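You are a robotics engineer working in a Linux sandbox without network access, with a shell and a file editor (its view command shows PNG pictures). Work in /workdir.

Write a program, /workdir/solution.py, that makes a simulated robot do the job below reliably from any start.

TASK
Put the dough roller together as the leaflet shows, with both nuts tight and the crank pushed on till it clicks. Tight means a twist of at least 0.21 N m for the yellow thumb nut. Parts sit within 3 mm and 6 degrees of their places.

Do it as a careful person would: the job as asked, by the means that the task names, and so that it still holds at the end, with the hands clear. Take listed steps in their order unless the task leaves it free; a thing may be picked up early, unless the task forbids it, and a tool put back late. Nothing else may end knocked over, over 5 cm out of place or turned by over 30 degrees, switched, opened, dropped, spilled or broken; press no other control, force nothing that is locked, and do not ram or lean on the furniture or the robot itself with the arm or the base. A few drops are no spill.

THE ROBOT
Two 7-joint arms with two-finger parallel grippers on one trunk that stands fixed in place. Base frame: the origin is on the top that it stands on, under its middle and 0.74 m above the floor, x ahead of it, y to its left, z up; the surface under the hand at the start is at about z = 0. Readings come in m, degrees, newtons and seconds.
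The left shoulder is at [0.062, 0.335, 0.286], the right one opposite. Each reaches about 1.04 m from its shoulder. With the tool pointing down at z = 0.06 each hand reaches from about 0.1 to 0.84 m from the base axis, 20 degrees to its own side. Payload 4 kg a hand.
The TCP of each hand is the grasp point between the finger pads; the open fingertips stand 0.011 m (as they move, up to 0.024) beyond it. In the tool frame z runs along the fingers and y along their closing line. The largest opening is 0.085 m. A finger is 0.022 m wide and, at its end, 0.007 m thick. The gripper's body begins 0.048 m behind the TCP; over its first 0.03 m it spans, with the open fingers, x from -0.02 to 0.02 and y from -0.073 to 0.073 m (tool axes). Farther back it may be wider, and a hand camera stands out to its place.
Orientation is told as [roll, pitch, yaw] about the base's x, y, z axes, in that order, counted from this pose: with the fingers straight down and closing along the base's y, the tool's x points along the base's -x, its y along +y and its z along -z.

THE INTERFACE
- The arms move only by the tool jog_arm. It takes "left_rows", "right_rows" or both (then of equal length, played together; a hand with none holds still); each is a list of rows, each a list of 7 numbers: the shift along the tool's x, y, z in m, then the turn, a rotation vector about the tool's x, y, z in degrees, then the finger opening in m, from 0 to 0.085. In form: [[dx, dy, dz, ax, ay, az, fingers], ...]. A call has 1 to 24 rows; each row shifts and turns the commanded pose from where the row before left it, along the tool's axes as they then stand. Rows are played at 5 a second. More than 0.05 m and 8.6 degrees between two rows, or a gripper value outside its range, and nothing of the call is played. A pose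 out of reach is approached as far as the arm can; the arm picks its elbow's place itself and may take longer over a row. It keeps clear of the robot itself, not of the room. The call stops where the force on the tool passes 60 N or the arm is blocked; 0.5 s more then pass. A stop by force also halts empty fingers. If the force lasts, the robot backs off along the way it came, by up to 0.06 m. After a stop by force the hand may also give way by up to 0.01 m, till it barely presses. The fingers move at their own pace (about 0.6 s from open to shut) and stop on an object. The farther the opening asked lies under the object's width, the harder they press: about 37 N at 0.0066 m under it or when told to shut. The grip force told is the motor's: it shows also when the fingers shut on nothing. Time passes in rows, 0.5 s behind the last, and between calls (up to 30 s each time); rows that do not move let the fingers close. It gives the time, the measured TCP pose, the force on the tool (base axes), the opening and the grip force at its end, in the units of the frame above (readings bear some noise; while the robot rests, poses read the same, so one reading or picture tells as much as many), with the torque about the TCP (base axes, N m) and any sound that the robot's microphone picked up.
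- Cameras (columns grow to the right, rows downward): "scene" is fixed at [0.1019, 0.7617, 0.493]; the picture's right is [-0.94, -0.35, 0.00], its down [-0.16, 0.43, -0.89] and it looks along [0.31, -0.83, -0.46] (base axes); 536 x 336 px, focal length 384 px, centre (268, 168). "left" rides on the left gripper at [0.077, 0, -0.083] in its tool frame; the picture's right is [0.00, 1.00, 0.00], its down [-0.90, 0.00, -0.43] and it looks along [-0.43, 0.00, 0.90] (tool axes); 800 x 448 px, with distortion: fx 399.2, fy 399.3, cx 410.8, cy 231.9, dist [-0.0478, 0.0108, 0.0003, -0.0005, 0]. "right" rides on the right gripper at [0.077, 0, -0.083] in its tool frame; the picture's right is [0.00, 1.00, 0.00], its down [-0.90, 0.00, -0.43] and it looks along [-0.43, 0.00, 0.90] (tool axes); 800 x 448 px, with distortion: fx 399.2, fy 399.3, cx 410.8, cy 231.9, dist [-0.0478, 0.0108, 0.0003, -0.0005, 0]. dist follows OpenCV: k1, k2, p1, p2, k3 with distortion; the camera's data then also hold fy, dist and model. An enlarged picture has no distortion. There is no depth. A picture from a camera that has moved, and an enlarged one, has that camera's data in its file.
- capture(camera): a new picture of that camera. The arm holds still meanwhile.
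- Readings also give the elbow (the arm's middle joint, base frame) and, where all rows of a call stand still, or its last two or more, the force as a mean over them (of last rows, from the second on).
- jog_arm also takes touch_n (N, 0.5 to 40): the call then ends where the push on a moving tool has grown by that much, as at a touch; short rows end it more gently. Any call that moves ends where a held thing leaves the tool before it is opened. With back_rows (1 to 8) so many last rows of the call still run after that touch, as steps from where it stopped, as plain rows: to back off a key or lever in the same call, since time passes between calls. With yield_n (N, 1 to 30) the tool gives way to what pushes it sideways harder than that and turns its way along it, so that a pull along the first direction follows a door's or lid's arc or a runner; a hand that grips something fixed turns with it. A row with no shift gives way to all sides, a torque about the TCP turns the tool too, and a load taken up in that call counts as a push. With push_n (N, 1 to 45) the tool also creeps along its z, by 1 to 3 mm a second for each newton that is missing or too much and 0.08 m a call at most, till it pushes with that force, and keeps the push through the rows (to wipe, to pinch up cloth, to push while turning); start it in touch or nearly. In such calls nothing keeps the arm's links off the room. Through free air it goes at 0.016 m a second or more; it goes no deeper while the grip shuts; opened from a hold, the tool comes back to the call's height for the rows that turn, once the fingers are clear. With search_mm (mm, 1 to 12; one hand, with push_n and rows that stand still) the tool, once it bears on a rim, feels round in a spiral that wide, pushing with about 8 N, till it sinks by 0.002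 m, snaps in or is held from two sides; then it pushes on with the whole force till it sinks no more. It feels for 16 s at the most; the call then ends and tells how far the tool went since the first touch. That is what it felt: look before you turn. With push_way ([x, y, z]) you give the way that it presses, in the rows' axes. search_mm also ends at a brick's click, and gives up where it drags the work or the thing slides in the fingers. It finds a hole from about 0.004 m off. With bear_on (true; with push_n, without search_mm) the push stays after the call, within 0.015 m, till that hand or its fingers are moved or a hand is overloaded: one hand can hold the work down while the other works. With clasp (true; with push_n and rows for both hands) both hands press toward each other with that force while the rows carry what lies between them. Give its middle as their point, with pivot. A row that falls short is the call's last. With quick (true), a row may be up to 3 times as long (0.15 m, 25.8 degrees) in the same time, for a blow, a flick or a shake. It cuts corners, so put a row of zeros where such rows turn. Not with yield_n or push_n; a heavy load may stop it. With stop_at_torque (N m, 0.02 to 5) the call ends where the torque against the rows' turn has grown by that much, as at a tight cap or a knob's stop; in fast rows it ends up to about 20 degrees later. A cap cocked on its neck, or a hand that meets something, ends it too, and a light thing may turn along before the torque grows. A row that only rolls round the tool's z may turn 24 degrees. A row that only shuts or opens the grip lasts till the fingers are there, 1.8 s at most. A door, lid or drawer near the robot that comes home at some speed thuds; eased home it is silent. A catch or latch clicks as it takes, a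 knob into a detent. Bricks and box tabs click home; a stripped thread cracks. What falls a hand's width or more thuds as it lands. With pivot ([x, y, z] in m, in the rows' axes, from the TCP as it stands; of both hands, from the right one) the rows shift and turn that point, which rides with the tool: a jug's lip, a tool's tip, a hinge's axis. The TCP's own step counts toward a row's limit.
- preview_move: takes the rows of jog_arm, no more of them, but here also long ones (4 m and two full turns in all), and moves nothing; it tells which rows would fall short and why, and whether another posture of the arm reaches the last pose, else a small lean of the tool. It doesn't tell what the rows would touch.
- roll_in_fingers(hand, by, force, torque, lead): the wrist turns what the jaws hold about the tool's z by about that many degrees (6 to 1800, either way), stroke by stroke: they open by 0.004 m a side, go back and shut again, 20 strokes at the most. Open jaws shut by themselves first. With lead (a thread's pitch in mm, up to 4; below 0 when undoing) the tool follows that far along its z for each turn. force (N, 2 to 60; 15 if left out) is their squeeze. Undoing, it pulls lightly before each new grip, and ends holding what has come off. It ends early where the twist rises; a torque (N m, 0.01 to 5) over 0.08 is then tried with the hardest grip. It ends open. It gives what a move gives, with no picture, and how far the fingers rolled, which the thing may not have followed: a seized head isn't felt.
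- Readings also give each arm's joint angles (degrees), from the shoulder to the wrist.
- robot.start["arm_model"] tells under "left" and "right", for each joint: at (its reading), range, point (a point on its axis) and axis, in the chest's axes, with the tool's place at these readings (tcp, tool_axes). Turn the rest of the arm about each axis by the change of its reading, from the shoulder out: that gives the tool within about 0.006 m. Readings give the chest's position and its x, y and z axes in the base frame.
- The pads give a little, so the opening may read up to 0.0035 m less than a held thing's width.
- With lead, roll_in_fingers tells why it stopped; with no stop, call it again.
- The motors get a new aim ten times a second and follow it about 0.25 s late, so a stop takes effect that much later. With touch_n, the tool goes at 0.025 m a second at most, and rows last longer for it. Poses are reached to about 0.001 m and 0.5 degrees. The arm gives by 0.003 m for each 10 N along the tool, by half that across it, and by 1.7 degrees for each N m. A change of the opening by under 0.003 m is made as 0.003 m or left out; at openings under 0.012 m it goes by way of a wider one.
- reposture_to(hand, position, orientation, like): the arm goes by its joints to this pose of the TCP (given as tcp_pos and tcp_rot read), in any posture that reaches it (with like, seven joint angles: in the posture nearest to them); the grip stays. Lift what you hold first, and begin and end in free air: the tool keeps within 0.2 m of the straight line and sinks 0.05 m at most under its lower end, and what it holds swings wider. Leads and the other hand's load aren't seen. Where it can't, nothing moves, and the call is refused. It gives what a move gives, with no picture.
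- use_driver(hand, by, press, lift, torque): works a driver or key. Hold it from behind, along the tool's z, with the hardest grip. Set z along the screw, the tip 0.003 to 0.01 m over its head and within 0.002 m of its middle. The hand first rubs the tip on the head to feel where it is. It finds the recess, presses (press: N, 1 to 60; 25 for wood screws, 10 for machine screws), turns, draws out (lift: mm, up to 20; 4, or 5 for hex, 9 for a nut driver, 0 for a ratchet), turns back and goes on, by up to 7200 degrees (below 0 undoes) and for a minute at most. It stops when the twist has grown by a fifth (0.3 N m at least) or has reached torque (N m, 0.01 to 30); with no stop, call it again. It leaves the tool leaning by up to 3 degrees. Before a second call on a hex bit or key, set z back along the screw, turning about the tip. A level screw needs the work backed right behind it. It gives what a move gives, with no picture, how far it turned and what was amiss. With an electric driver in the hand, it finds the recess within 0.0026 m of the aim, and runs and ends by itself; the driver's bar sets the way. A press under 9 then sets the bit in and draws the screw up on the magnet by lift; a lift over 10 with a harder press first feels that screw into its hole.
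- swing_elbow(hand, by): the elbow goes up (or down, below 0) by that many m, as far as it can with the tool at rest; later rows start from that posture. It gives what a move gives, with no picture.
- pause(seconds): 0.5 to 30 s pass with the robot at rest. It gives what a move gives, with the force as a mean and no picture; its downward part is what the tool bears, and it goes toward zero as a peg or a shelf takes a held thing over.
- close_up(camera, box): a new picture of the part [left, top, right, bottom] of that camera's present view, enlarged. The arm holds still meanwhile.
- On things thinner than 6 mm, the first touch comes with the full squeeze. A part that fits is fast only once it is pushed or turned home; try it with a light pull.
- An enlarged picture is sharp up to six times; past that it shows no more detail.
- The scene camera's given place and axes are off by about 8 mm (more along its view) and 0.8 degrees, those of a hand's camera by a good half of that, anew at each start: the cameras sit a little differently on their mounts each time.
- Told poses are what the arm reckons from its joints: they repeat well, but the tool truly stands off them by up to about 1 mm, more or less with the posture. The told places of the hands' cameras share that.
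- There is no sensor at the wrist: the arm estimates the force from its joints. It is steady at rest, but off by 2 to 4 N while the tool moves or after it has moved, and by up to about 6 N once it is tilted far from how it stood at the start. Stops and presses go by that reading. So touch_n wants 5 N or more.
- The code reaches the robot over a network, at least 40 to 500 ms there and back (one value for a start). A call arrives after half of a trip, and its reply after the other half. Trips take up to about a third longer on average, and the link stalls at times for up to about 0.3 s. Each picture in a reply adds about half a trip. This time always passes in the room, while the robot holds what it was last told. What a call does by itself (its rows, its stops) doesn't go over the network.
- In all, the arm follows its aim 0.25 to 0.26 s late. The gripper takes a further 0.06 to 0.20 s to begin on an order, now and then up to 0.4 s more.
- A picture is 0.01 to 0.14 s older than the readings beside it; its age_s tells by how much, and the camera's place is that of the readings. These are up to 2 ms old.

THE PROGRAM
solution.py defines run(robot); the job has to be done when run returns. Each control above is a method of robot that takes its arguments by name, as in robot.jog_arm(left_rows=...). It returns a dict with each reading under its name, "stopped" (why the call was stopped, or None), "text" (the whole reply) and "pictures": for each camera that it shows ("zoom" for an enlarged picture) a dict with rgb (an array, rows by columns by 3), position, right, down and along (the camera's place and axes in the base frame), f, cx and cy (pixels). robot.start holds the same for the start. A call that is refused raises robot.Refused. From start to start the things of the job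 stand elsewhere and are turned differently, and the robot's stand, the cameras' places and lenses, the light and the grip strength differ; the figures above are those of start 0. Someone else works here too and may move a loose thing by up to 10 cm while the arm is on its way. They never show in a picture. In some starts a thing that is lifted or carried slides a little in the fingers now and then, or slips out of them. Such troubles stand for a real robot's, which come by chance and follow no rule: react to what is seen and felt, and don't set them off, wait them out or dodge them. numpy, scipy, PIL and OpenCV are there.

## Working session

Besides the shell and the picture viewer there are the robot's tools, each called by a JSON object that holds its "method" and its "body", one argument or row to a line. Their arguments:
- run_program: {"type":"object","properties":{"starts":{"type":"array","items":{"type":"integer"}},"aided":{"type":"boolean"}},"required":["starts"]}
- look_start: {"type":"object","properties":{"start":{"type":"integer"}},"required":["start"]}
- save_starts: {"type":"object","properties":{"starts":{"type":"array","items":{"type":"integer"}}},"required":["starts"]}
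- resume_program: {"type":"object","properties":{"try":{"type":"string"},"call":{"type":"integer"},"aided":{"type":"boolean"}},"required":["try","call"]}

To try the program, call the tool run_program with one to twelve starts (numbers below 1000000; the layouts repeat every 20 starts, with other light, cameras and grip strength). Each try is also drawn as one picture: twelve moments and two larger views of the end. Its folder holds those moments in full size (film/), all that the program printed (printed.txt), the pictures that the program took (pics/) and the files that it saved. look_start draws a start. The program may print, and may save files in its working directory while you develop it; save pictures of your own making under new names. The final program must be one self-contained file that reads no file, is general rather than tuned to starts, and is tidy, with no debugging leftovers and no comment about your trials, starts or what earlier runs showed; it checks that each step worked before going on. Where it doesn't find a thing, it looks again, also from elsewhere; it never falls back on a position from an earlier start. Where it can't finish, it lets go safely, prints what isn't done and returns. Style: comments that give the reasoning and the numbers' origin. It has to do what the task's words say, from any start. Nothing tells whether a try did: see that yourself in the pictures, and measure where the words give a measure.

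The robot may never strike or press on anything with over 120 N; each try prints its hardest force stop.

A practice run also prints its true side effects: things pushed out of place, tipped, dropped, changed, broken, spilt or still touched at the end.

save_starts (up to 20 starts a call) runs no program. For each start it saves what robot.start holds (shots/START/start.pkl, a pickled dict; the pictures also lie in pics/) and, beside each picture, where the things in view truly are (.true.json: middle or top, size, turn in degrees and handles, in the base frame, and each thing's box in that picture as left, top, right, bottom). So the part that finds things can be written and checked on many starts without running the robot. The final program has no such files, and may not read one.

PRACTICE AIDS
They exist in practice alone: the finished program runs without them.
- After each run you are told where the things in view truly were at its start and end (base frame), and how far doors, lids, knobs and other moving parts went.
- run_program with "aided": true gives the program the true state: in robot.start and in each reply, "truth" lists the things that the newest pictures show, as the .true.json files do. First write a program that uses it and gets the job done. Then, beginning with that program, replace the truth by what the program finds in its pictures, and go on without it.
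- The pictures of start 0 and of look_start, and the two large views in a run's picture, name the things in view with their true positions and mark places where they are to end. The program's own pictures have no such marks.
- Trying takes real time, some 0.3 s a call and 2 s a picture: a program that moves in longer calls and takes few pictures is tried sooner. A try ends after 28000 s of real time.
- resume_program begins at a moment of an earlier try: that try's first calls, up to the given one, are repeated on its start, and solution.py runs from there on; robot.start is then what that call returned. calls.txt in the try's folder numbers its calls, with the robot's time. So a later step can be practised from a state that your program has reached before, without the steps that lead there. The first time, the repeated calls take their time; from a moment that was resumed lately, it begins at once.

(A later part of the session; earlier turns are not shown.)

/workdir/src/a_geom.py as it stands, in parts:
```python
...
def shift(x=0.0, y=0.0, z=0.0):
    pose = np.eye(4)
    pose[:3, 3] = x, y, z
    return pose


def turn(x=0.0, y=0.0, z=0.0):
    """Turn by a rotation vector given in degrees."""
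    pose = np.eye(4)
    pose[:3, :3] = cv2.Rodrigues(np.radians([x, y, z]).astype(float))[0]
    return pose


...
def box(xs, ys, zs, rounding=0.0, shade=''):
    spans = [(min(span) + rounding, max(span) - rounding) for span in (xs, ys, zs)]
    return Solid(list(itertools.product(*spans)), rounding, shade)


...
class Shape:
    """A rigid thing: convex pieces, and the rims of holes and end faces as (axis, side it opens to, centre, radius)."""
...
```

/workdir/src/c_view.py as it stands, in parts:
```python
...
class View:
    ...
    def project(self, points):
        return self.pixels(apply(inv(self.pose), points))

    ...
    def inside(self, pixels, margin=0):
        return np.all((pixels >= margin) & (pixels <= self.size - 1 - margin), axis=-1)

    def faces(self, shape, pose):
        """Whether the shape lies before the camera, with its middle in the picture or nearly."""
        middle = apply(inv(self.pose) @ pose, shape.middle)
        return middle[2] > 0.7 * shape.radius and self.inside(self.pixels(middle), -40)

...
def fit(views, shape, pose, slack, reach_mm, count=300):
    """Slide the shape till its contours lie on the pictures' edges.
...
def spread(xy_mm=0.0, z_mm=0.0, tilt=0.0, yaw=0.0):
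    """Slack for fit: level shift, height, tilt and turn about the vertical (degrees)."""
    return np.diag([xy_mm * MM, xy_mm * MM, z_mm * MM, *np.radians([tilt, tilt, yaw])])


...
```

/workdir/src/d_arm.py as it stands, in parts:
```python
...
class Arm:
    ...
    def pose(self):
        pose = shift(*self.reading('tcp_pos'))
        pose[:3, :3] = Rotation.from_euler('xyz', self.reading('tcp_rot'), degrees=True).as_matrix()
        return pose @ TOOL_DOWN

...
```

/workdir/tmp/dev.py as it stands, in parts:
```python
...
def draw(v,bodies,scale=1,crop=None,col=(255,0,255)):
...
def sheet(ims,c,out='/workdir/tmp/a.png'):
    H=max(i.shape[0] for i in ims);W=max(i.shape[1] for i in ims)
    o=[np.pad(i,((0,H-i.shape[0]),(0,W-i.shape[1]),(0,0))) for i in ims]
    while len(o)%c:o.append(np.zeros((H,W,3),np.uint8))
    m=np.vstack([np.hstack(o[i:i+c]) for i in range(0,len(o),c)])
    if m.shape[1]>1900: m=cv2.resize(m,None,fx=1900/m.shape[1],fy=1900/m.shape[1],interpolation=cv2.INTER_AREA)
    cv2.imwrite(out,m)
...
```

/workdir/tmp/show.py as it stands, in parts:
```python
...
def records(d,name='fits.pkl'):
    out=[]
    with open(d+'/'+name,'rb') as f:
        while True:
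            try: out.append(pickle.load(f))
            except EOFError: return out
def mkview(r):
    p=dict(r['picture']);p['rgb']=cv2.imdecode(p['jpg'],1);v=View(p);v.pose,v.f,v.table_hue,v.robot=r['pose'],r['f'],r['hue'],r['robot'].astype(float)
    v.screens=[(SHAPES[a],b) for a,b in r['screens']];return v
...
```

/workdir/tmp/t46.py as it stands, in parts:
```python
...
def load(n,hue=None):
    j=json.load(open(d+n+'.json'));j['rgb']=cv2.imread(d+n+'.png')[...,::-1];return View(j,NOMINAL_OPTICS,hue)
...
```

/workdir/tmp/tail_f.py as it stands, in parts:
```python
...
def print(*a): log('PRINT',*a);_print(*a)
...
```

View /workdir/tmp/a.png

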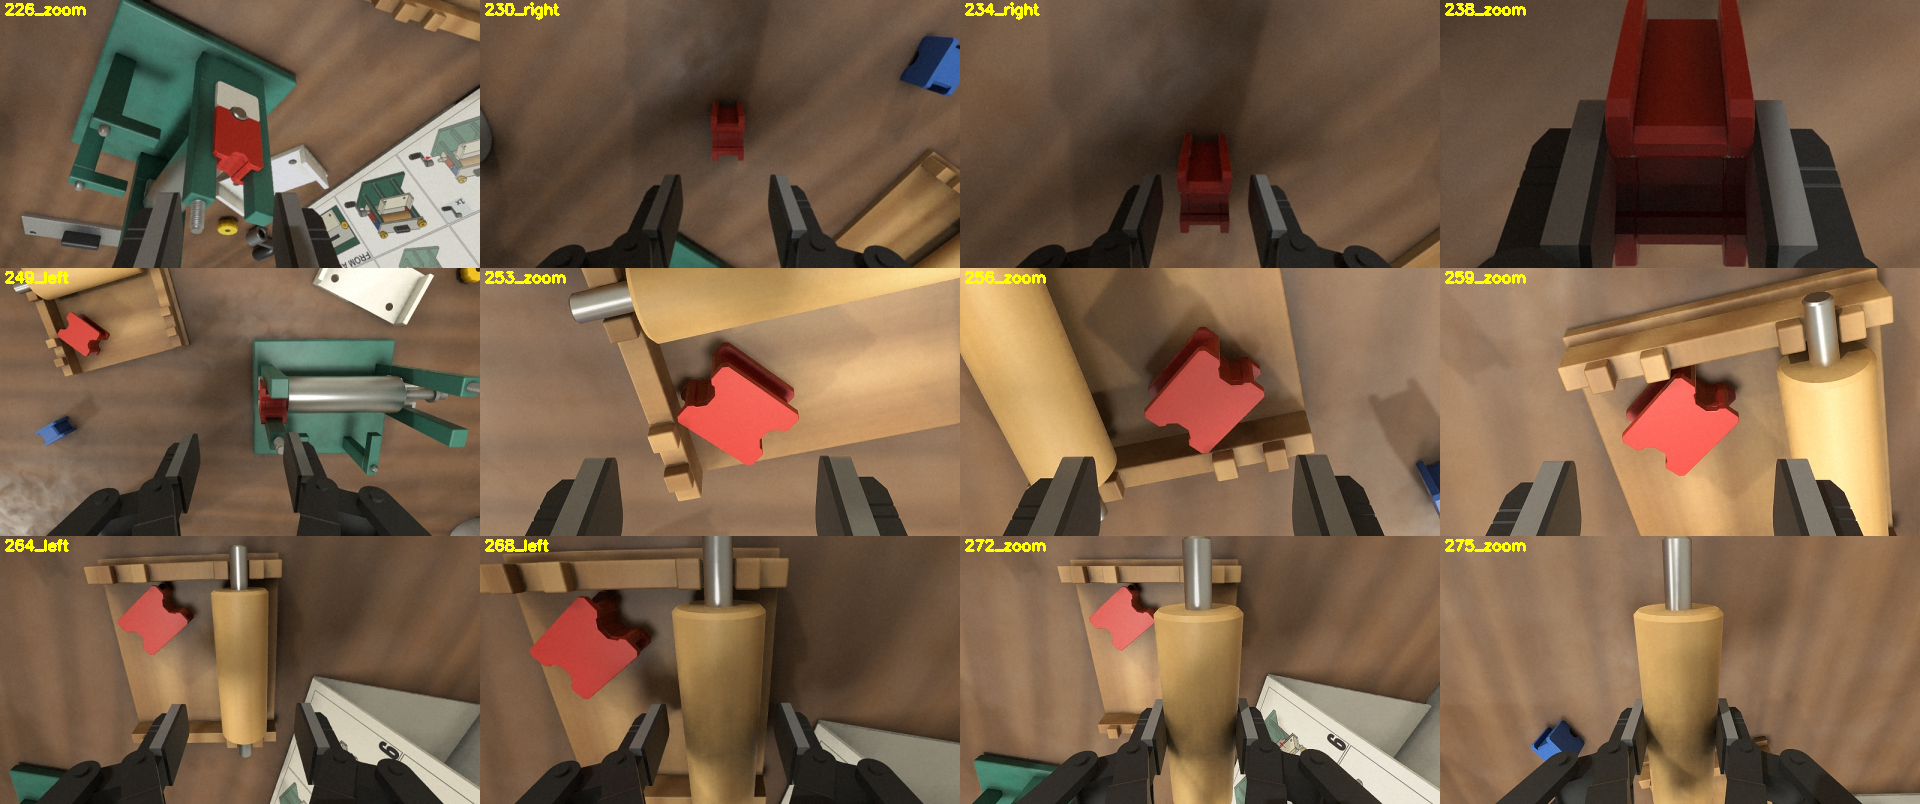

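```bash
cd /workdir && python3 - <<'E'
import json,glob
for s in (0,1,2,3):
    for f in sorted(glob.glob(f'shots/{s}/pics/*.true.json'))[:3]:
        j=json.load(open(f))
        L=j if isinstance(j,list) else j.get('things',j)
        for t in L:
            if any(k in str(t.get('name','')) for k in ('roller','rack','stand','rest','cradle')): print(s,f[-22:],t)
E
cat tmp/st.py; cat tmp/spy.py | head -120; sed -n 150,281p src/c_view.py
```

```text
0 ics/000_left.true.json {'name': 'steel roller', 'centre': [0.403, 0.21, 0.034], 'size': [0.039, 0.039, 0.208], 'yaw': 13.0, 'tilt': 90, 'foot_top_z': [0.014, 0.054], 'box': [447, 129, 659, 195]}
0 ics/000_left.true.json {'name': 'wooden roller', 'centre': [0.478, 0.242, 0.034], 'size': [0.039, 0.039, 0.178], 'yaw': 13.0, 'tilt': 90, 'foot_top_z': [0.014, 0.054], 'box': [487, 204, 655, 263]}
0 ics/000_left.true.json {'name': 'dough roller frame', 'centre': [0.315, -0.04, 0.084], 'size': [0.184, 0.16, 0.168], 'yaw': -90.0, 'tilt': 0, 'foot_top_z': [0.0, 0.168], 'box': [109, -9, 393, 159]}
0 ics/000_left.true.json {'name': 'roller rest', 'centre': [0.439, 0.233, 0.018], 'size': [0.17, 0.14, 0.036], 'yaw': -77.0, 'tilt': 0, 'foot_top_z': [0.0, 0.036], 'box': [472, 107, 648, 268]}
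0 cs/000_right.true.json {'name': 'steel roller', 'centre': [0.403, 0.21, 0.034], 'size': [0.039, 0.039, 0.208], 'yaw': 13.0, 'tilt': 90, 'foot_top_z': [0.014, 0.054], 'box': [776, 72, 829, 97]}
0 cs/000_right.true.json {'name': 'wooden roller', 'centre': [0.478, 0.242, 0.034], 'size': [0.039, 0.039, 0.178], 'yaw': 13.0, 'tilt': 90, 'foot_top_z': [0.014, 0.054], 'box': [792, 131, 830, 169]}
0 cs/000_right.true.json {'name': 'dough roller frame', 'centre': [0.315, -0.04, 0.084], 'size': [0.184, 0.16, 0.168], 'yaw': -90.0, 'tilt': 0, 'foot_top_z': [0.0, 0.168], 'box': [548, -8, 828, 59]}
0 cs/000_right.true.json {'name': 'roller rest', 'centre': [0.439, 0.233, 0.018], 'size': [0.17, 0.14, 0.036], 'yaw': -77.0, 'tilt': 0, 'foot_top_z': [0.0, 0.036], 'box': [769, 41, 830, 179]}
0 cs/000_scene.true.json {'name': 'steel roller', 'centre': [0.403, 0.21, 0.034], 'size': [0.039, 0.039, 0.208], 'yaw': 13.0, 'tilt': 90, 'foot_top_z': [0.014, 0.054], 'box': [208, 196, 241, 261]}
0 cs/000_scene.true.json {'name': 'wooden roller', 'centre': [0.478, 0.242, 0.034], 'size': [0.039, 0.039, 0.178], 'yaw': 13.0, 'tilt': 90, 'foot_top_z': [0.014, 0.054], 'box': [167, 200, 205, 256]}
0 cs/000_scene.true.json {'name': 'dough roller frame', 'centre': [0.315, -0.04, 0.084], 'size': [0.184, 0.16, 0.168], 'yaw': -90.0, 'tilt': 0, 'foot_top_z': [0.0, 0.168], 'box': [261, 114, 342, 212]}
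0 cs/000_scene.true.json {'name': 'roller rest', 'centre': [0.439, 0.233, 0.018], 'size': [0.17, 0.14, 0.036], 'yaw': -77.0, 'tilt': 0, 'foot_top_z': [0.0, 0.036], 'box': [158, 204, 248, 272]}
1 ics/000_left.true.json {'name': 'steel roller', 'centre': [0.323, 0.127, 0.034], 'size': [0.039, 0.039, 0.208], 'yaw': 6.0, 'tilt': 90, 'foot_top_z': [0.014, 0.054]}
1 ics/000_left.true.json {'name': 'wooden roller', 'centre': [0.401, 0.15, 0.034], 'size': [0.039, 0.039, 0.178], 'yaw': 6.0, 'tilt': 90, 'foot_top_z': [0.014, 0.054], 'box': [424, -9, 487, -1]}
1 ics/000_left.true.json {'name': 'roller rest', 'centre': [0.361, 0.146, 0.018], 'size': [0.17, 0.14, 0.036], 'yaw': -84.0, 'tilt': 0, 'foot_top_z': [0.0, 0.036], 'box': [395, -9, 596, 20]}
1 ics/000_left.true.json {'name': 'dough roller frame', 'centre': [0.315, -0.14, 0.084], 'size': [0.184, 0.16, 0.168], 'yaw': -90.0, 'tilt': 0, 'foot_top_z': [0.0, 0.168]}
1 cs/000_right.true.json {'name': 'steel roller', 'centre': [0.323, 0.127, 0.034], 'size': [0.039, 0.039, 0.208], 'yaw': 6.0, 'tilt': 90, 'foot_top_z': [0.014, 0.054]}
1 cs/000_right.true.json {'name': 'wooden roller', 'centre': [0.401, 0.15, 0.034], 'size': [0.039, 0.039, 0.178], 'yaw': 6.0, 'tilt': 90, 'foot_top_z': [0.014, 0.054]}
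1 cs/000_right.true.json {'name': 'roller rest', 'centre': [0.361, 0.146, 0.018], 'size': [0.17, 0.14, 0.036], 'yaw': -84.0, 'tilt': 0, 'foot_top_z': [0.0, 0.036]}
1 cs/000_right.true.json {'name': 'dough roller frame', 'centre': [0.315, -0.14, 0.084], 'size': [0.184, 0.16, 0.168], 'yaw': -90.0, 'tilt': 0, 'foot_top_z': [0.0, 0.168], 'box': [611, -7, 829, 128]}
1 cs/000_scene.true.json {'name': 'steel roller', 'centre': [0.323, 0.127, 0.034], 'size': [0.039, 0.039, 0.208], 'yaw': 6.0, 'tilt': 90, 'foot_top_z': [0.014, 0.054], 'box': [181, 187, 223, 240]}
1 cs/000_scene.true.json {'name': 'wooden roller', 'centre': [0.401, 0.15, 0.034], 'size': [0.039, 0.039, 0.178], 'yaw': 6.0, 'tilt': 90, 'foot_top_z': [0.014, 0.054], 'box': [169, 182, 198, 217]}
1 cs/000_scene.true.json {'name': 'roller rest', 'centre': [0.361, 0.146, 0.018], 'size': [0.17, 0.14, 0.036], 'yaw': -84.0, 'tilt': 0, 'foot_top_z': [0.0, 0.036], 'box': [177, 183, 224, 247]}
1 cs/000_scene.true.json {'name': 'dough roller frame', 'centre': [0.315, -0.14, 0.084], 'size': [0.184, 0.16, 0.168], 'yaw': -90.0, 'tilt': 0, 'foot_top_z': [0.0, 0.168], 'box': [224, 112, 292, 193]}
2 ics/000_left.true.json {'name': 'steel roller', 'centre': [0.389, 0.282, 0.034], 'size': [0.039, 0.039, 0.208], 'yaw': 10.0, 'tilt': 90, 'foot_top_z': [0.014, 0.054], 'box': [369, 77, 599, 145]}
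2 ics/000_left.true.json {'name': 'wooden roller', 'centre': [0.465, 0.31, 0.034], 'size': [0.039, 0.039, 0.178], 'yaw': 10.0, 'tilt': 90, 'foot_top_z': [0.014, 0.054], 'box': [415, 164, 597, 222]}
2 ics/000_left.true.json {'name': 'roller rest', 'centre': [0.426, 0.303, 0.018], 'size': [0.17, 0.14, 0.036], 'yaw': -80.0, 'tilt': 0, 'foot_top_z': [0.0, 0.036], 'box': [401, 58, 588, 230]}
2 ics/000_left.true.json {'name': 'dough roller frame', 'centre': [0.315, 0.06, 0.084], 'size': [0.184, 0.16, 0.168], 'yaw': -90.0, 'tilt': 0, 'foot_top_z': [0.0, 0.168], 'box': [2, -9, 346, 122]}
2 cs/000_right.true.json {'name': 'steel roller', 'centre': [0.389, 0.282, 0.034], 'size': [0.039, 0.039, 0.208], 'yaw': 10.0, 'tilt': 90, 'foot_top_z': [0.014, 0.054], 'box': [798, 110, 829, 132]}
2 cs/000_right.true.json {'name': 'wooden roller', 'centre': [0.465, 0.31, 0.034], 'size': [0.039, 0.039, 0.178], 'yaw': 10.0, 'tilt': 90, 'foot_top_z': [0.014, 0.054], 'box': [809, 193, 830, 206]}
2 cs/000_right.true.json {'name': 'roller rest', 'centre': [0.426, 0.303, 0.018], 'size': [0.17, 0.14, 0.036], 'yaw': -80.0, 'tilt': 0, 'foot_top_z': [0.0, 0.036], 'box': [782, 79, 830, 223]}
2 cs/000_right.true.json {'name': 'dough roller frame', 'centre': [0.315, 0.06, 0.084], 'size': [0.184, 0.16, 0.168], 'yaw': -90.0, 'tilt': 0, 'foot_top_z': [0.0, 0.168], 'box': [566, -8, 829, 109]}
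2 cs/000_scene.true.json {'name': 'steel roller', 'centre': [0.389, 0.282, 0.034], 'size': [0.039, 0.039, 0.208], 'yaw': 10.0, 'tilt': 90, 'foot_top_z': [0.014, 0.054], 'box': [176, 88, 248, 117]}
2 cs/000_scene.true.json {'name': 'wooden roller', 'centre': [0.465, 0.31, 0.034], 'size': [0.039, 0.039, 0.178], 'yaw': 10.0, 'tilt': 90, 'foot_top_z': [0.014, 0.054], 'box': [186, 65, 248, 89]}
2 cs/000_scene.true.json {'name': 'roller rest', 'centre': [0.426, 0.303, 0.018], 'size': [0.17, 0.14, 0.036], 'yaw': -80.0, 'tilt': 0, 'foot_top_z': [0.0, 0.036], 'box': [176, 59, 250, 125]}
2 cs/000_scene.true.json {'name': 'dough roller frame', 'centre': [0.315, 0.06, 0.084], 'size': [0.184, 0.16, 0.168], 'yaw': -90.0, 'tilt': 0, 'foot_top_z': [0.0, 0.168], 'box': [227, 121, 314, 208]}
3 ics/000_left.true.json {'name': 'steel roller', 'centre': [0.27, 0.396, 0.034], 'size': [0.039, 0.039, 0.208], 'yaw': -24.0, 'tilt': 90, 'foot_top_z': [0.014, 0.054]}
3 ics/000_left.true.json {'name': 'wooden roller', 'centre': [0.349, 0.377, 0.034], 'size': [0.039, 0.039, 0.178], 'yaw': -24.0, 'tilt': 90, 'foot_top_z': [0.014, 0.054], 'box': [425, -9, 589, 64]}
3 ics/000_left.true.json {'name': 'roller rest', 'centre': [0.313, 0.393, 0.018], 'size': [0.17, 0.14, 0.036], 'yaw': -114.0, 'tilt': 0, 'foot_top_z': [0.0, 0.036], 'box': [395, -9, 608, 84]}
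3 ics/000_left.true.json {'name': 'dough roller frame', 'centre': [0.265, 0.11, 0.084], 'size': [0.184, 0.16, 0.168], 'yaw': -90.0, 'tilt': 0, 'foot_top_z': [0.0, 0.168], 'box': [97, -9, 302, 16]}
3 cs/000_right.true.json {'name': 'steel roller', 'centre': [0.27, 0.396, 0.034], 'size': [0.039, 0.039, 0.208], 'yaw': -24.0, 'tilt': 90, 'foot_top_z': [0.014, 0.054]}
3 cs/000_right.true.json {'name': 'wooden roller', 'centre': [0.349, 0.377, 0.034], 'size': [0.039, 0.039, 0.178], 'yaw': -24.0, 'tilt': 90, 'foot_top_z': [0.014, 0.054], 'box': [763, 65, 829, 138]}
3 cs/000_right.true.json {'name': 'roller rest', 'centre': [0.313, 0.393, 0.018], 'size': [0.17, 0.14, 0.036], 'yaw': -114.0, 'tilt': 0, 'foot_top_z': [0.0, 0.036], 'box': [725, -4, 829, 160]}
3 cs/000_right.true.json {'name': 'dough roller frame', 'centre': [0.265, 0.11, 0.084], 'size': [0.184, 0.16, 0.168], 'yaw': -90.0, 'tilt': 0, 'foot_top_z': [0.0, 0.168], 'box': [479, -9, 809, 104]}
3 cs/000_scene.true.json {'name': 'steel roller', 'centre': [0.27, 0.396, 0.034], 'size': [0.039, 0.039, 0.208], 'yaw': -24.0, 'tilt': 90, 'foot_top_z': [0.014, 0.054], 'box': [152, 217, 208, 239]}
3 cs/000_scene.true.json {'name': 'wooden roller', 'centre': [0.349, 0.377, 0.034], 'size': [0.039, 0.039, 0.178], 'yaw': -24.0, 'tilt': 90, 'foot_top_z': [0.014, 0.054], 'box': [147, 202, 194, 222]}
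3 cs/000_scene.true.json {'name': 'roller rest', 'centre': [0.313, 0.393, 0.018], 'size': [0.17, 0.14, 0.036], 'yaw': -114.0, 'tilt': 0, 'foot_top_z': [0.0, 0.036], 'box': [148, 200, 202, 248]}
3 cs/000_scene.true.json {'name': 'dough roller frame', 'centre': [0.265, 0.11, 0.084], 'size': [0.184, 0.16, 0.168], 'yaw': -90.0, 'tilt': 0, 'foot_top_z': [0.0, 0.168], 'box': [224, 144, 268, 203]}
# load a snapshot offline
from show import *
class R: Refused=Exception
def loadcell(d,tag):
    with open(d+'/states.pkl','rb') as f:
        while True:
            t,st=pickle.load(f)
            if t==tag:break
    r=R();r.start=st['start'];c=Cell(r);c.reading=dict(st['start'])
    c.frame=st['frame'];c.set_table(st['table']);c.fixtures=[(SHAPES[a],b) for a,b in st['fixtures']]
    c.loose=[Part(KINDS[a],b) for a,b in st['loose']];c.mounted=[Part(KINDS[a],b) for a,b in st['mounted']]
    for a,(o,h,r) in zip(c.arms,st['arms']): a.optics,a.table_hue,a.order=Optics(*o),h,r;put(a,a.park)
    return c
def put(a,T,w=.04):
    r=a.cell.reading;r[a.name+'_tcp_pos']=T[:3,3];r[a.name+'_tcp_rot']=Rotation.from_matrix((T@TOOL_DOWN)[:3,:3]).as_euler('xyz',degrees=True);r[a.name+'_joint angles']=a.solve(T);r[a.name+'_grip_width']=w
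def P(p,r):
    T=shift(*np.array(p)/1000);T[:3,:3]=Rotation.from_euler('xyz',r,degrees=True).as_matrix();return T@TOOL_DOWN
import pickle,base64,traceback,time as _time
np.set_printoptions(precision=2,suppress=True,linewidth=220)
def log(*a): open('log.txt','a').write(' '.join(map(str,a))+'\n')
SHAPES={k.name:k.shape for k in KIT};SHAPES.update(frame=FRAME,mast=MAST,leaflet=LEAFLET,rest=ROLLER_REST)
KINDS={k.name:k for k in KIT};SNAME={id(v):k for k,v in SHAPES.items()}
_View=View.__init__;VIEWS=[]
def _init(self,picture,*a):
    _View(self,picture,*a); self.picture=picture; self.n=SPY.n
View.__init__=_init
class Spy:
    def __init__(s,r,n=0,start=None):
        global SPY;SPY=s
        s._r=r; s._stops=None; s.n=n; s.truth=[]; s.start=start or r.start; s.Refused=r.Refused
    def __getattr__(s,n):
        f=getattr(s._r,n)
        def g(**k):
            try: r=f(**k)
            except s._r.Refused as e: log('REFUSED',n,e,{a:np.round(b,3) for a,b in k.items() if a in('position','like')}); s.n+=1; raise
            s.n+=1
            if 'truth' in r: s.truth=r['truth']
            h=k.get('hand') or ('left' if 'left_rows' in k else 'right' if 'right_rows' in k else None)
            ex={a:b for a,b in k.items() if a not in('hand','left_rows','right_rows','position','orientation','like','push_way')}
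            if h and n!='preview_move':
                rows=k.get(h+'_rows')
                log(f'  #{s.n} t{r["time"]:.0f} {n[:3]} {h[0]}',len(rows) if rows else '',ex or '',(np.array(r[h+'_tcp_pos'])*1000).round(1),np.array(r[h+'_tcp_rot']),'F',np.array(r[h+'_contact_force']),'M',np.array(r[h+'_moment']),'w',round(r[h+'_grip_width']*1000,1),r[h+'_grip_force'],'J',np.array(r[h+'_joint angles']).round().astype(int) if n[:3]=='rep' else '',
                    {a:b for a,b in r.items() if b is not None and not a.startswith(('left','right','chest','stopped ','stops so')) and a not in('time','text','pictures','truth')} or '')
            if 'search_mm' in k or n=='roll_in_fingers' or 'push_n' in k or 'sound' in r['text'].lower() or 'click' in r['text'].lower(): log('     TEXT',[l for l in r['text'].split('\n') if not l.startswith(('left_','right_','chest','time')) and 'joints allow' not in l])
            if n in('capture','close_up'): log(f'  #{s.n} {n}',ex)
            if r.get('stops so far')!=getattr(s,'_stops',None): s._stops=r.get('stops so far');log('FORCESTOP',s.n,s._stops)
            s.last=r
            return r
        return g
def save_view(v,bodies,tag):
    p={a:b for a,b in v.picture.items() if a!='rgb'};p['jpg']=cv2.imencode('.jpg',v.picture['rgb'],[1,95])[1]
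    with open('fits.pkl','ab') as f: pickle.dump(dict(n=v.n,tag=tag,picture=p,pose=v.pose,f=v.f,hue=v.table_hue,robot=v.robot.astype(np.float32),bodies=[(SNAME.get(id(a),'frame'),b) for a,b in bodies],screens=[(SNAME[id(a)],b) for a,b in v.screens]),f)
def state(cell):
    st={k:v for k,v in SPY.start.items() if k not in('pictures','truth')};st['pictures']={c:{a:b for a,b in p.items() if a!='rgb'} for c,p in SPY.start['pictures'].items()}
    return dict(n=SPY.n,start=st,frame=cell.frame,table=cell.table,fixtures=[(SNAME[id(a)],b) for a,b in cell.fixtures],loose=[(p.kind.name,p.pose) for p in cell.loose],mounted=[(p.kind.name,p.pose) for p in cell.mounted],arms=[(tuple(a.optics),a.table_hue,a.order) for a in cell.arms])
def snapshot(cell,tag):
    log('SNAP',tag,SPY.n)
    with open('states.pkl','ab') as f: pickle.dump((tag,state(cell)),f)
def restore(cell,st,reading):
    cell.reading=reading;cell.frame=st['frame'];cell.set_table(st['table']);cell.fixtures=[(SHAPES[a],b) for a,b in st['fixtures']]
    cell.loose=[Part(KINDS[a],b) for a,b in st['loose']];cell.mounted=[Part(KINDS[a],b) for a,b in st['mounted']]
    for a,(o,h,r) in zip(cell.arms,st['arms']): a.optics,a.table_hue,a.order=Optics(*o),h,r
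_fit=fit;FITS=[]
def fit(views,shape,pose,slack,reach,count=300):
    out,q=_fit(views,shape,pose,slack,reach,count)
    if count==300 and reach<10 and shape is FRAME:
        import sys
        log('    fit',sys._getframe(1).f_code.co_name,SNAME[id(shape)],'q',round(q,2),'moved',((out-pose)[:3,3]*1000),rotvec(out@inv(pose)))
        save_view(views[0],[(shape,out)],SNAME[id(shape)])
    return out,q
_rejudged=rejudged
def rejudged(ev,kind,pose):
    r=_rejudged(ev,kind,pose);JUDGED.append(f'{kind.name[:5]}:{r.score:.2f}')
    return r
JUDGED=[]
_notice=Survey.notice
def notice(self,views,*a):
    before={id(p):(p.kind.name,p.middle) for p in self.cell.loose};t0=_time.process_time()
    r=_notice(self,views,*a);now={id(p) for p in self.cell.loose}
    log('    notice',f'{_time.process_time()-t0:.1f}s',[JUDGED.pop(0) for _ in list(JUDGED)],'lost',[v for k,v in before.items() if k not in now],'new',[(p.kind.name,p.middle*1000,p.kind.rank(p.pose)) for p in self.cell.loose if id(p) not in before],'shifted',[(p.kind.name,(p.middle-before[id(p)][1])*1000) for p in self.cell.loose if id(p) in before and np.linalg.norm(p.middle-before[id(p)][1])>.002])
    for v in views: v.screens=[];save_view(v,[p.body for p in self.cell.loose],'notice')
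    return r
Survey.notice=notice
def logtruth(word):
    for t in SPY.truth:
        if word in t['name']: log('    TRUTH',t['name'],t['centre'],t['yaw'],t['tilt'])
            for offset in (-2, 2) if len(near) else ():
                rays = view.rays(pixels[near] + offset * normals[near])
                keep[near] &= other.ray_depths(other_pose, rays).min(1) > depth[near] + 1 * MM
        keep &= ~view.behind_robot(points, 0.3 * MM)
        points, normals = points[keep], normals[keep]
    return apply(inv(to_camera), points), normals


def edge_peaks(view, pixels, normals, reach):
    """The three clearest colour steps across each contour point: (offsets in pixels, clearness 0..1)."""
    offsets = np.arange(-np.ceil(reach) - 2, np.ceil(reach) + 2.1, 0.5)
    line = pixels[:, None] + offsets[None, :, None] * normals[:, None]
    along = normals[:, None, ::-1] * [1, -1]
    colours = sum(view.sample(view.rgb, line + k * along) for k in (-1.2, 0, 1.2)) / 3

    def size_of_step(values):
        # Hue counts three times as much as brightness: shadows and rounded rims change only the latter.
        step = values[:, 4:] - values[:, :-4]
        grey = step.mean(2)
        return np.sqrt(grey ** 2 + 9 * ((step - grey[..., None]) ** 2).mean(2))

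    # In logarithms a dark part's edge is as clear as a light one's, but they would pull its place to the dark side.
    strength, plain = size_of_step(np.log(colours + 40)), size_of_step(colours)
    left, mid, right = plain[:, :-2], plain[:, 1:-1], plain[:, 2:]
    peak = (mid > left) & (mid >= right)
    place = offsets[3:-3] + 0.25 * (right - left) / np.maximum(2 * mid - left - right, 1e-6)
    strength = np.where(peak, strength[:, 1:-1], 0)
    best = np.argsort(-strength, axis=1)[:, :3]
    strength = np.take_along_axis(strength, best, 1)
    return np.take_along_axis(place, best, 1), strength ** 2 / (strength ** 2 + 0.1 ** 2)


class Match:
    """A shape's contour points in one view, with the picture's edges near them."""

    def __init__(self, view, shape, pose, reach, count=300):
        self.view = view
        self.points, self.normals = outline(view, shape, pose, count)
        self.places = self.clearness = np.zeros((0, 3))
        if len(self.points):
            pixels = view.project(apply(pose, self.points))
            offsets, self.clearness = edge_peaks(view, pixels, self.normals, reach)
            self.places = np.where(self.clearness > 0, offsets, 1e3) + (pixels * self.normals).sum(1)[:, None]

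    def misfit(self, pose, scale):
        """Each point's distance (px) to its likeliest edge, and how much that edge is believed."""
        gaps = self.places - (self.view.project(apply(pose, self.points)) * self.normals).sum(1)[:, None]
        belief = self.clearness / (1 + (gaps / scale) ** 2) ** 2
        best = belief.argmax(1)[:, None]
        return np.take_along_axis(gaps, best, 1)[:, 0], np.take_along_axis(belief, best, 1)[:, 0]

    def gradient(self, pose):
        """Change of each point's place along its normal (px) with a nudge of the pose."""
        points = apply(pose, self.points)
        local = apply(inv(self.view.pose), points)
        pull = np.column_stack([self.normals, -(self.normals * local[:, :2]).sum(1) / local[:, 2]])
        pull = (pull * (self.view.f / local[:, 2:])) @ self.view.pose[:3, :3].T
        return np.hstack([pull, np.cross(points - pose[:3, 3], pull)])


def fit(views, shape, pose, slack, reach_mm, count=300):
    """Slide the shape till its contours lie on the pictures' edges.

    slack holds how far the pose is expected to be off, as a 6 x n matrix whose columns are nudges of one standard
    deviation; reach_mm is how far edges are first looked for. Returns the pose and the share of the contour (0..1)
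    that lies on a clear edge."""
    start, weights = pose, np.zeros(slack.shape[1])
    per_mm = [view.f * MM / max(apply(inv(view.pose) @ pose, shape.middle)[2], 0.03) for view in views]
    reaches = [reach_mm]
    while reaches[-1] * max(per_mm) > 3:
        reaches.append(reaches[-1] / 2)
    for reach in reaches + reaches[-1:]:
        spans = [max(reach * k, 2.5) for k in per_mm]
        matches = [Match(view, shape, pose, span, count) for view, span in zip(views, spans)]
        if sum(len(match.points) for match in matches) < 12:
            return pose, 0.0
        for narrowing in (0.7, 0.5, 0.35, 0.35):
            normal, pull = np.eye(len(weights)), -weights
            for match, span in zip(matches, spans):
                gaps, belief = match.misfit(pose, span * narrowing)
                rows = match.gradient(pose) @ slack
                # Neighbouring points err together, so each counts as if it were as uncertain as the search is wide.
                weighted = rows * (belief / (0.6 * span) ** 2)[:, None]
                normal, pull = normal + weighted.T @ rows, pull + weighted.T @ gaps
            weights = weights + np.linalg.solve(normal, pull)
            pose = nudged(start, slack @ weights)
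    belief = np.concatenate([match.misfit(pose, max(1.5, 0.5 * k))[1] for match, k in zip(matches, per_mm)])
    return pose, float(belief.mean())


def spread(xy_mm=0.0, z_mm=0.0, tilt=0.0, yaw=0.0):
    """Slack for fit: level shift, height, tilt and turn about the vertical (degrees)."""
    return np.diag([xy_mm * MM, xy_mm * MM, z_mm * MM, *np.radians([tilt, tilt, yaw])])


def calibrate(views, shape, poses):
    """A hand camera's true optics, from views in which a standing shape has been fitted one by one.

    Only with the true mount and focal length does the shape stand at one place in all of them. Returns the optics,
    that place, and how far (mm) each view still disagrees."""
    start = levelled(poses[0])
    # Standard deviations: the mount is told to be off by some 5 mm and 0.5 degrees and each pose of the arm by up to
    # 1 mm; the shape stands level at z = 0.
    expected = np.r_[[5 * MM] * 3, np.radians([0.5] * 3), 0.005, 0.05, 0.05, 0.7 * MM, np.radians([0.1, 0.1, 10]),
                     np.tile(np.r_[[0.4 * MM] * 3, np.radians([0.08] * 3)], len(views))]

    def arrange(x):
        x = x * expected
        optics = Optics(nudged(np.eye(4), x[:6]), 1 + x[6])
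        for view in views:
            view.correct(optics)
        place = nudged(start, x[7:13])
        return optics, place, [nudged(view.pose, slip) @ inv(view.pose) @ place
                               for view, slip in zip(views, x[13:].reshape(-1, 6))]

    def across(match, pose):
        return (match.view.project(apply(pose, match.points)) * match.normals).sum(1)

    x = np.zeros(len(expected))
    for _ in range(2):
        matches = [Match(view, shape, pose, 3) for view, pose in zip(views, poses)]
        misfits = [match.misfit(pose, 1.5) for match, pose in zip(matches, poses)]
        targets = [across(match, pose) + gaps for match, pose, (gaps, _) in zip(matches, poses, misfits)]

        def errors(x):
            each = zip(matches, arrange(x)[2], targets, misfits)
            return np.concatenate([x] + [(across(match, pose) - target) * np.sqrt(belief) / 1.5
                                         for match, pose, target, (_, belief) in each])

        x = least_squares(errors, x, max_nfev=12).x
        optics, place, poses = arrange(x)
    return optics, place, np.array([np.linalg.norm(pose[:3, 3] - place[:3, 3]) / MM for pose in poses])
```

```bash
cd /workdir && cat src/a_geom.py
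```

```text
"""Puts the dough roller together as its leaflet shows.

The hands' cameras find the frame and the parts by fitting models of them to the pictures. For each of the leaflet's
steps a hand and a grip are chosen; the part is lined up over its seat by eye, brought home by feel, and checked in a
picture from the side. A part that has been moved or lost is looked for anew, and turned over if need be.
"""
import collections
import functools
import itertools

import cv2
import numpy as np
from scipy.optimize import least_squares
from scipy.sparse.csgraph import dijkstra
from scipy.spatial import ConvexHull
from scipy.spatial.distance import cdist
from scipy.spatial.transform import Rotation

MM = 0.001


# ---------------------------------------------------------------- poses
# A pose is a 4 x 4 matrix from a thing's own axes to the base frame, in metres.

def shift(x=0.0, y=0.0, z=0.0):
    pose = np.eye(4)
    pose[:3, 3] = x, y, z
    return pose


def turn(x=0.0, y=0.0, z=0.0):
    """Turn by a rotation vector given in degrees."""
    pose = np.eye(4)
    pose[:3, :3] = cv2.Rodrigues(np.radians([x, y, z]).astype(float))[0]
    return pose


def inv(pose):
    back = np.eye(4)
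    back[:3, :3] = pose[:3, :3].T
    back[:3, 3] = -pose[:3, :3].T @ pose[:3, 3]
    return back


def apply(pose, points):
    return np.asarray(points) @ pose[:3, :3].T + pose[:3, 3]


def rotvec(pose):
    """Rotation vector of a pose, in degrees."""
    return Rotation.from_matrix(pose[:3, :3]).as_rotvec(degrees=True)


def nudged(pose, step):
    """The pose shifted by step[:3] (m) and turned about its own origin by step[3:] (rad), in its parent's axes."""
    out = pose.copy()
    out[:3, :3] = cv2.Rodrigues(np.asarray(step[3:], float))[0] @ pose[:3, :3]
    out[:3, 3] += step[:3]
    return out


def raised(pose, by):
    return shift(z=by) @ pose


def tilt_of(pose, axis=2):
    """Angle (degrees) between one of the pose's axes and the vertical, either way up."""
    return np.degrees(np.arccos(min(abs(pose[2, axis]), 1.0)))


def heading(pose):
    """Direction of the pose's x axis on the table, in degrees."""
    return np.degrees(np.arctan2(pose[1, 0], pose[0, 0]))


def levelled(pose):
    """The pose stood squarely on the table."""
    return shift(*pose[:2, 3]) @ turn(z=heading(pose))


def cube(middle, half):
    return middle + half * np.array(list(itertools.product((-1, 1), repeat=3)))


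def angle_between(a, b):
    return np.degrees(np.arctan2(np.linalg.norm(np.cross(a, b)), np.dot(a, b)))


# ---------------------------------------------------------------- shapes

class Solid:
    """A convex piece: the hull of some corners, grown by a rounding radius."""

    def __init__(self, corners_mm, rounding_mm=0.0, shade=''):
        self.corners = np.asarray(corners_mm, float) * MM
        self.rounding = rounding_mm * MM
        self.shade = shade
        normals = np.unique(np.round(ConvexHull(self.corners).equations[:, :3], 6) + 0.0, axis=0)
        if rounding_mm:
            bevels = np.array([a + b for a, b in itertools.combinations(normals, 2) if abs(a @ b) < 0.5])
            normals = np.vstack([normals, bevels / np.linalg.norm(bevels, axis=1)[:, None]])
        self.planes = np.column_stack([normals, -(self.corners @ normals.T).max(0) - self.rounding])


def box(xs, ys, zs, rounding=0.0, shade=''):
    spans = [(min(span) + rounding, max(span) - rounding) for span in (xs, ys, zs)]
    return Solid(list(itertools.product(*spans)), rounding, shade)


def slab(outline_xz, ys, rounding=0.0, shade=''):
    """A convex outline in the x-z plane, drawn out along y."""
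    return Solid([(x, y, z) for x, z in outline_xz for y in ys], rounding, shade)


def circle(axis, centre, radius, sides=24):
    angles = np.arange(sides) * 2 * np.pi / sides
    points = np.tile(np.asarray(centre, float), (sides, 1))
    points[:, (axis + 1) % 3] += radius * np.cos(angles)
    points[:, (axis + 2) % 3] += radius * np.sin(angles)
    return points


def lathe(axis, centre, profile, shade=''):
    """A convex round piece; profile lists (place along the axis, radius)."""
    # The 24 flats lie on average 0.6 % inside their corners.
    rings = [circle(axis, np.add(centre, np.eye(3)[axis] * at), radius * 1.006) for at, radius in profile]
    return Solid(np.vstack(rings), 0.0, shade)


class Shape:
    """A rigid thing: convex pieces, and the rims of holes and end faces as (axis, side it opens to, centre, radius)."""

    def __init__(self, solids, holes=()):
        self.solids = solids
        self.holes = [(np.eye(3)[axis] * side, np.array(centre) * MM, circle(axis, centre, radius) * MM)
                      for axis, side, centre, radius in holes]
        self.planes = np.vstack([solid.planes for solid in solids])
        self.first_plane = np.cumsum([0] + [len(solid.planes) for solid in solids[:-1]])
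        self.shades = np.array([solid.shade for solid in solids])
        self.corners = np.vstack([solid.corners for solid in solids])
        lows = np.array([solid.corners.min(0) - solid.rounding for solid in solids])
        highs = np.array([solid.corners.max(0) + solid.rounding for solid in solids])
        self.box_middles, self.box_halves = (lows + highs) / 2, (highs - lows) / 2
        self.middle, self.half = (lows.min(0) + highs.max(0)) / 2, (highs.max(0) - lows.min(0)) / 2
        self.radius = np.linalg.norm(self.half)

    def ray_depths(self, pose, rays):
        """For rays from the origin of the frame that pose leads to: how far along each meets each piece."""
        back = inv(pose)
        slope = (rays @ back[:3, :3].T) @ self.planes[:, :3].T
        height = self.planes[:, :3] @ back[:3, 3] + self.planes[:, 3]
        at = -height / np.where(np.abs(slope) < 1e-12, 1e-12, slope)
        enter = np.maximum.reduceat(np.where(slope < 0, at, -np.inf), self.first_plane, axis=1)
        leave = np.minimum.reduceat(np.where(slope >= 0, at, np.inf), self.first_plane, axis=1)
        return np.where((enter < leave) & (leave > 0), enter, np.inf)

    def distance(self, pose, points):
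        """Each point's distance from the boxes around the pieces; below zero inside."""
        beyond = np.abs(apply(inv(pose), points)[:, None] - self.box_middles) - self.box_halves
        return (np.linalg.norm(np.maximum(beyond, 0), axis=2) + np.minimum(beyond.max(2), 0)).min(1)


# The robot's moving parts are rows of balls, (x, y, z, radius) each: their distances are quick to find.

def beads(start, end, radius):
    count = int(np.linalg.norm(np.subtract(end, start)) / radius) + 2
    return np.column_stack([np.linspace(start, end, count), np.full(count, radius)])


def placed(pose, balls):
    return np.column_stack([apply(pose, balls[:, :3]), balls[:, 3]])


def gap_to_bodies(balls, bodies):
    """Least distance from the balls to the (shape, pose) pairs; 0.1 m stands for anything more."""
    least = 0.1
    for shape, pose in bodies:
        near = balls[np.linalg.norm(balls[:, :3] - apply(pose, shape.middle), axis=1) - balls[:, 3]
                     < shape.radius + max(least, 0)]
        if len(near):
            least = min(least, (shape.distance(pose, near[:, :3]) - near[:, 3]).min())
    return least


def gap_to_balls(balls, others):
    return (cdist(balls[:, :3], others[:, :3]) - balls[:, 3:] - others[:, 3]).min()
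```

```bash
cd /workdir && cat tmp/show.py; python3 - <<'E'
import cv2,numpy as np
d='runs/034_start400/pics/'
ims=[cv2.imread(d+f) for f in ('259_zoom.png','264_left.png','256_zoom.png','253_zoom.png')]
cv2.imwrite('tmp/a.png',np.vstack([np.hstack(ims[:2]),np.hstack(ims[2:])]))
E
ls runs/026_start120
```

```text
# show.py rundir cols n1 n2 ... | -list
from dev import *
KINDS={k.name:k for k in KIT}
SHAPES={k.name:k.shape for k in KIT};SHAPES.update(frame=FRAME,mast=MAST,leaflet=LEAFLET,rest=ROLLER_REST)
def records(d,name='fits.pkl'):
    out=[]
    with open(d+'/'+name,'rb') as f:
        while True:
            try: out.append(pickle.load(f))
            except EOFError: return out
def mkview(r):
    p=dict(r['picture']);p['rgb']=cv2.imdecode(p['jpg'],1);v=View(p);v.pose,v.f,v.table_hue,v.robot=r['pose'],r['f'],r['hue'],r['robot'].astype(float)
    v.screens=[(SHAPES[a],b) for a,b in r['screens']];return v
def overlay(rs,scale=1):
    im=None
    for i,r in enumerate(rs):
        v=mkview(r)
        if im is not None: v.rgb=im[:,:,::-1].astype(np.float32)
        im=draw(v,[(SHAPES[a],b) for a,b in r['bodies'] if v.faces(SHAPES[a],b) or a=='frame'],1,col=(0,255,255) if r['tag']=='frame' else (255,0,255))
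    cv2.putText(im,str(rs[0]['n']),(3,18),0,.7,(0,255,0),2)
    return cv2.resize(im,None,fx=scale,fy=scale,interpolation=cv2.INTER_AREA) if scale!=1 else im
if __name__=='__main__':
    R=records(sys.argv[1]);cols=int(sys.argv[2]);ims=[]
    for n in sys.argv[3:]:
        rs=[r for r in R if r['n']==int(n)];last={r['tag']:r for r in rs}
        ims.append(overlay(list(last.values())))
    sheet(ims,cols)
calls.txt
film
film.png
fits.pkl
log.txt
pics
printed.txt
solution.py
states.pkl
```

View /workdir/tmp/a.png

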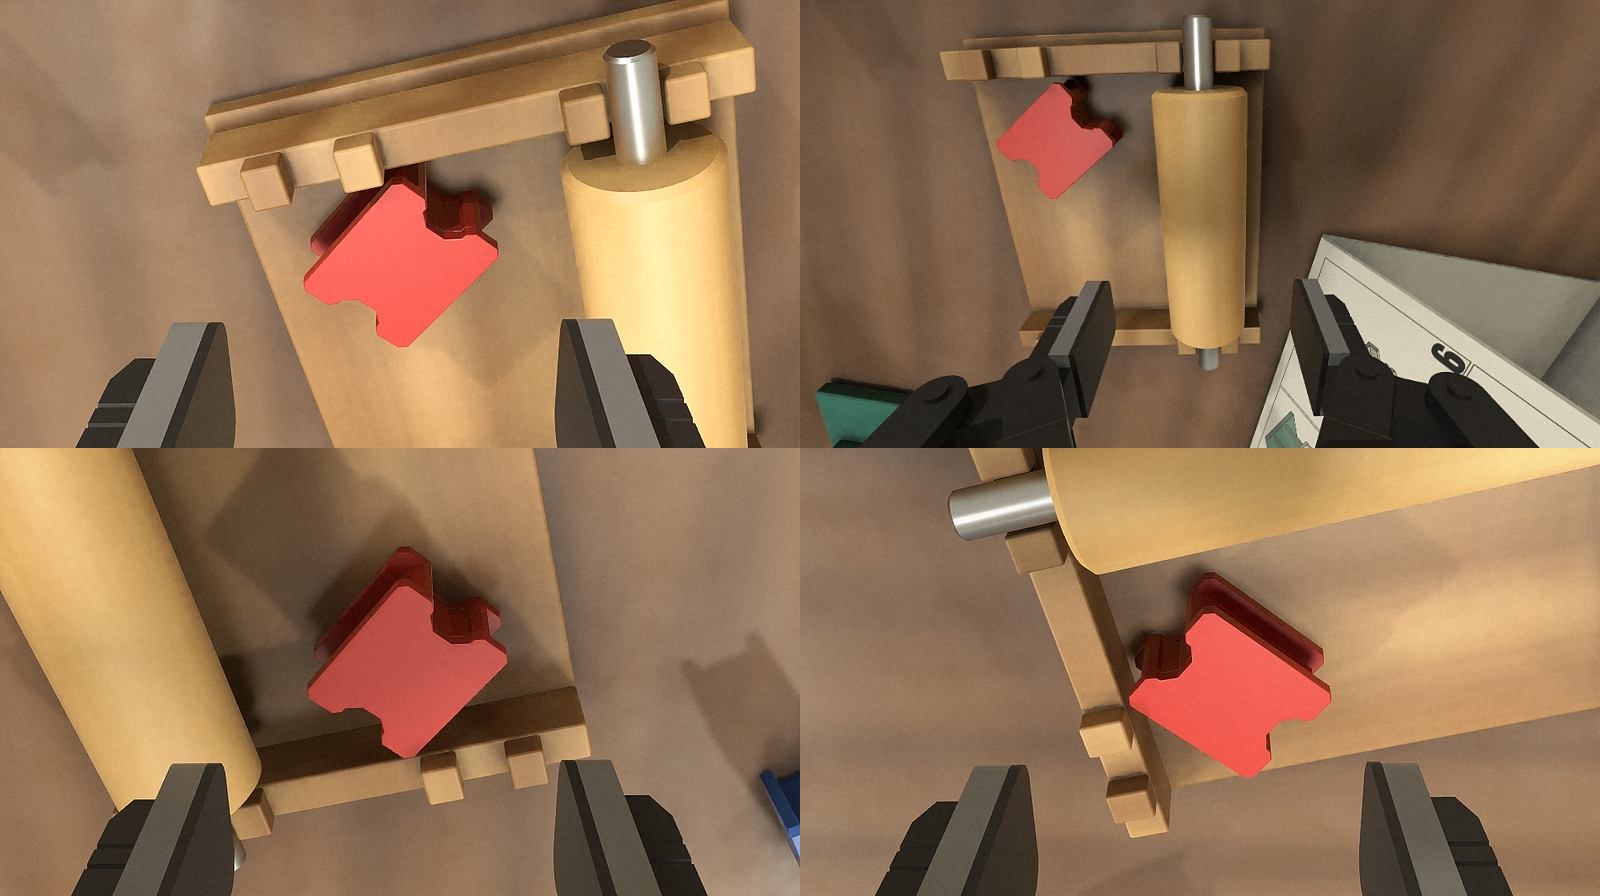

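```bash
cd /workdir && cat tmp/dev.py; cat > tmp/t60.py <<'E'
from show import *
def rest(floor=8,rail=28,y0=70,y1=80,lug0=7,lug1=16,top=36,hx=70):
    return Shape([box((-hx,hx),(-85,85),(0,floor),0,'wood')]+[box((-hx,hx),(s*y0,s*y1),(floor-1,rail),0,'wood') for s in(1,-1)]
      +[box((x+t*lug0,x+t*lug1),(s*y0,s*y1),(rail-1,top),0,'wood') for s in(1,-1) for t in(1,-1) for x in(40,-40)])
if __name__=='__main__':
    R=records('runs/026_start120');S=rest();T=shift(.439,.233)@turn(z=13);ims=[];vs=[]
    for r in R:
        v=mkview(r)
        if v.faces(S,T) and v.inside(v.project(T[:3,3]),60) and np.linalg.norm(v.pose[:3,3]-T[:3,3])<.42 and r['n'] not in [n for n,_ in vs]: vs.append((r['n'],v))
    print([n for n,_ in vs])
    for n,v in vs[:6]:
        v.screens=[]
        P,q=fit([v],S,T,spread(2,0,0,1),3);print(n,q,(P-T)[:3,3]*1000)
        im=draw(v,[(S,P)],1,col=(255,0,255));cv2.putText(im,str(n),(3,18),0,.7,(0,255,0),2);ims.append(im)
    sheet(ims,2)
E
python3 tmp/t60.py
```

```text
import sys,glob,pickle,json,os
for _f in sorted(glob.glob('/workdir/src/*.py')):exec(compile(open(_f).read(),_f,'exec'))
np.set_printoptions(precision=3,suppress=True,linewidth=200)
def loadpic(f): return list(pickle.load(open(f,'rb'))['pictures'].values())[0]
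def draw(v,bodies,scale=1,crop=None,col=(255,0,255)):
    im=np.clip(v.rgb,0,255).astype(np.uint8)[:,:,::-1]
    P=[]
    for sh,T in bodies:
        p,n=outline(v,sh,T,600)
        if len(p):P.append(v.project(apply(T,p)))
    P=np.vstack(P) if P else np.zeros((0,2))
    o=np.zeros(2)
    if crop and len(P):
        c=(P.min(0)+P.max(0))/2;r=(P.max(0)-P.min(0)).max()*.65;scale=crop/2/r;o=c-r
        im=cv2.warpAffine(im,np.array([[scale,0,-o[0]*scale],[0,scale,-o[1]*scale]]),(crop,crop),flags=cv2.INTER_CUBIC)
    else: im=cv2.warpAffine(im,np.array([[scale,0,0],[0,scale,0.]]),(int(im.shape[1]*scale),int(im.shape[0]*scale)))
    for q in (P-o)*scale: cv2.circle(im,(int(q[0]*8),int(q[1]*8)),7,col,-1,cv2.LINE_AA,3)
    return im
def sheet(ims,c,out='/workdir/tmp/a.png'):
    H=max(i.shape[0] for i in ims);W=max(i.shape[1] for i in ims)
    o=[np.pad(i,((0,H-i.shape[0]),(0,W-i.shape[1]),(0,0))) for i in ims]
    while len(o)%c:o.append(np.zeros((H,W,3),np.uint8))
    m=np.vstack([np.hstack(o[i:i+c]) for i in range(0,len(o),c)])
    if m.shape[1]>1900: m=cv2.resize(m,None,fx=1900/m.shape[1],fy=1900/m.shape[1],interpolation=cv2.INTER_AREA)
    cv2.imwrite(out,m)
def dimfit(make,dims,groups,free,reaches=(6,4,3,2.5,2.5),camslack=None,verbose=True):
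    """groups: list of [views,pose,slack]; each group has own pose. dims dict; free names"""
    dims=dict(dims)
    for reach in reaches:
        sh=make(**dims);shs={k:make(**{**dims,k:dims[k]+.1}) for k in free}
        n=len(free)+6*len(groups);N=np.zeros((n,n));b=np.zeros(n);N[:len(free),:len(free)]=np.eye(len(free))/4
        q=[]
        for gi,g in enumerate(groups):
            views,T,sl=g;o=len(free)+6*gi;N[o:o+6,o:o+6]+=np.eye(6)
            for v in views:
                m=Match(v,sh,T,reach,600)
                if not len(m.points):continue
                gap,bel=m.misfit(T,reach*.4);px=v.project(apply(T,m.points));q.append(m.misfit(T,1.5)[1].mean())
                J=np.zeros((len(px),n));J[:,o:o+6]=m.gradient(T)@sl
                from scipy.spatial import cKDTree
                for j,k in enumerate(free):
                    p2,n2=outline(v,shs[k],T,600);px2=v.project(apply(T,p2))
                    d,i=cKDTree(np.c_[px2,n2*200]).query(np.c_[px,m.normals*200])
                    dd=((px2[i]-px)*m.normals).sum(1)/.1;lim=v.f*MM/apply(inv(v.pose)@T,m.points)[:,2]*1.5
                    J[:,j]=np.where((d<12)&(np.abs(dd)<lim),dd,0)
                N+=(J*bel[:,None]).T@J;b+=(J*bel[:,None]).T@gap
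        x=np.linalg.solve(N,b)
        for j,k in enumerate(free):dims[k]+=x[j]
        for gi,g in enumerate(groups):g[1]=nudged(g[1],g[2]@x[len(free)+6*gi:len(free)+6*gi+6])
    sd=np.sqrt(np.diag(np.linalg.inv(N)))
    if verbose:print({k:(round(float(dims[k]),2),round(float(sd[j]),2)) for j,k in enumerate(free)},'q',np.round(q,2))
    return dims
[123, 131, 181, 215, 223]
123 0.3466934358987135 [0.647 0.439 0.   ]
131 0.2456183299955818 [0.481 0.35  0.   ]
181 0.4298182989183091 [0.959 0.28  0.   ]
215 0.3447736170386533 [0.082 0.051 0.   ]
223 0.32259775835510857 [0.538 0.002 0.   ]
```

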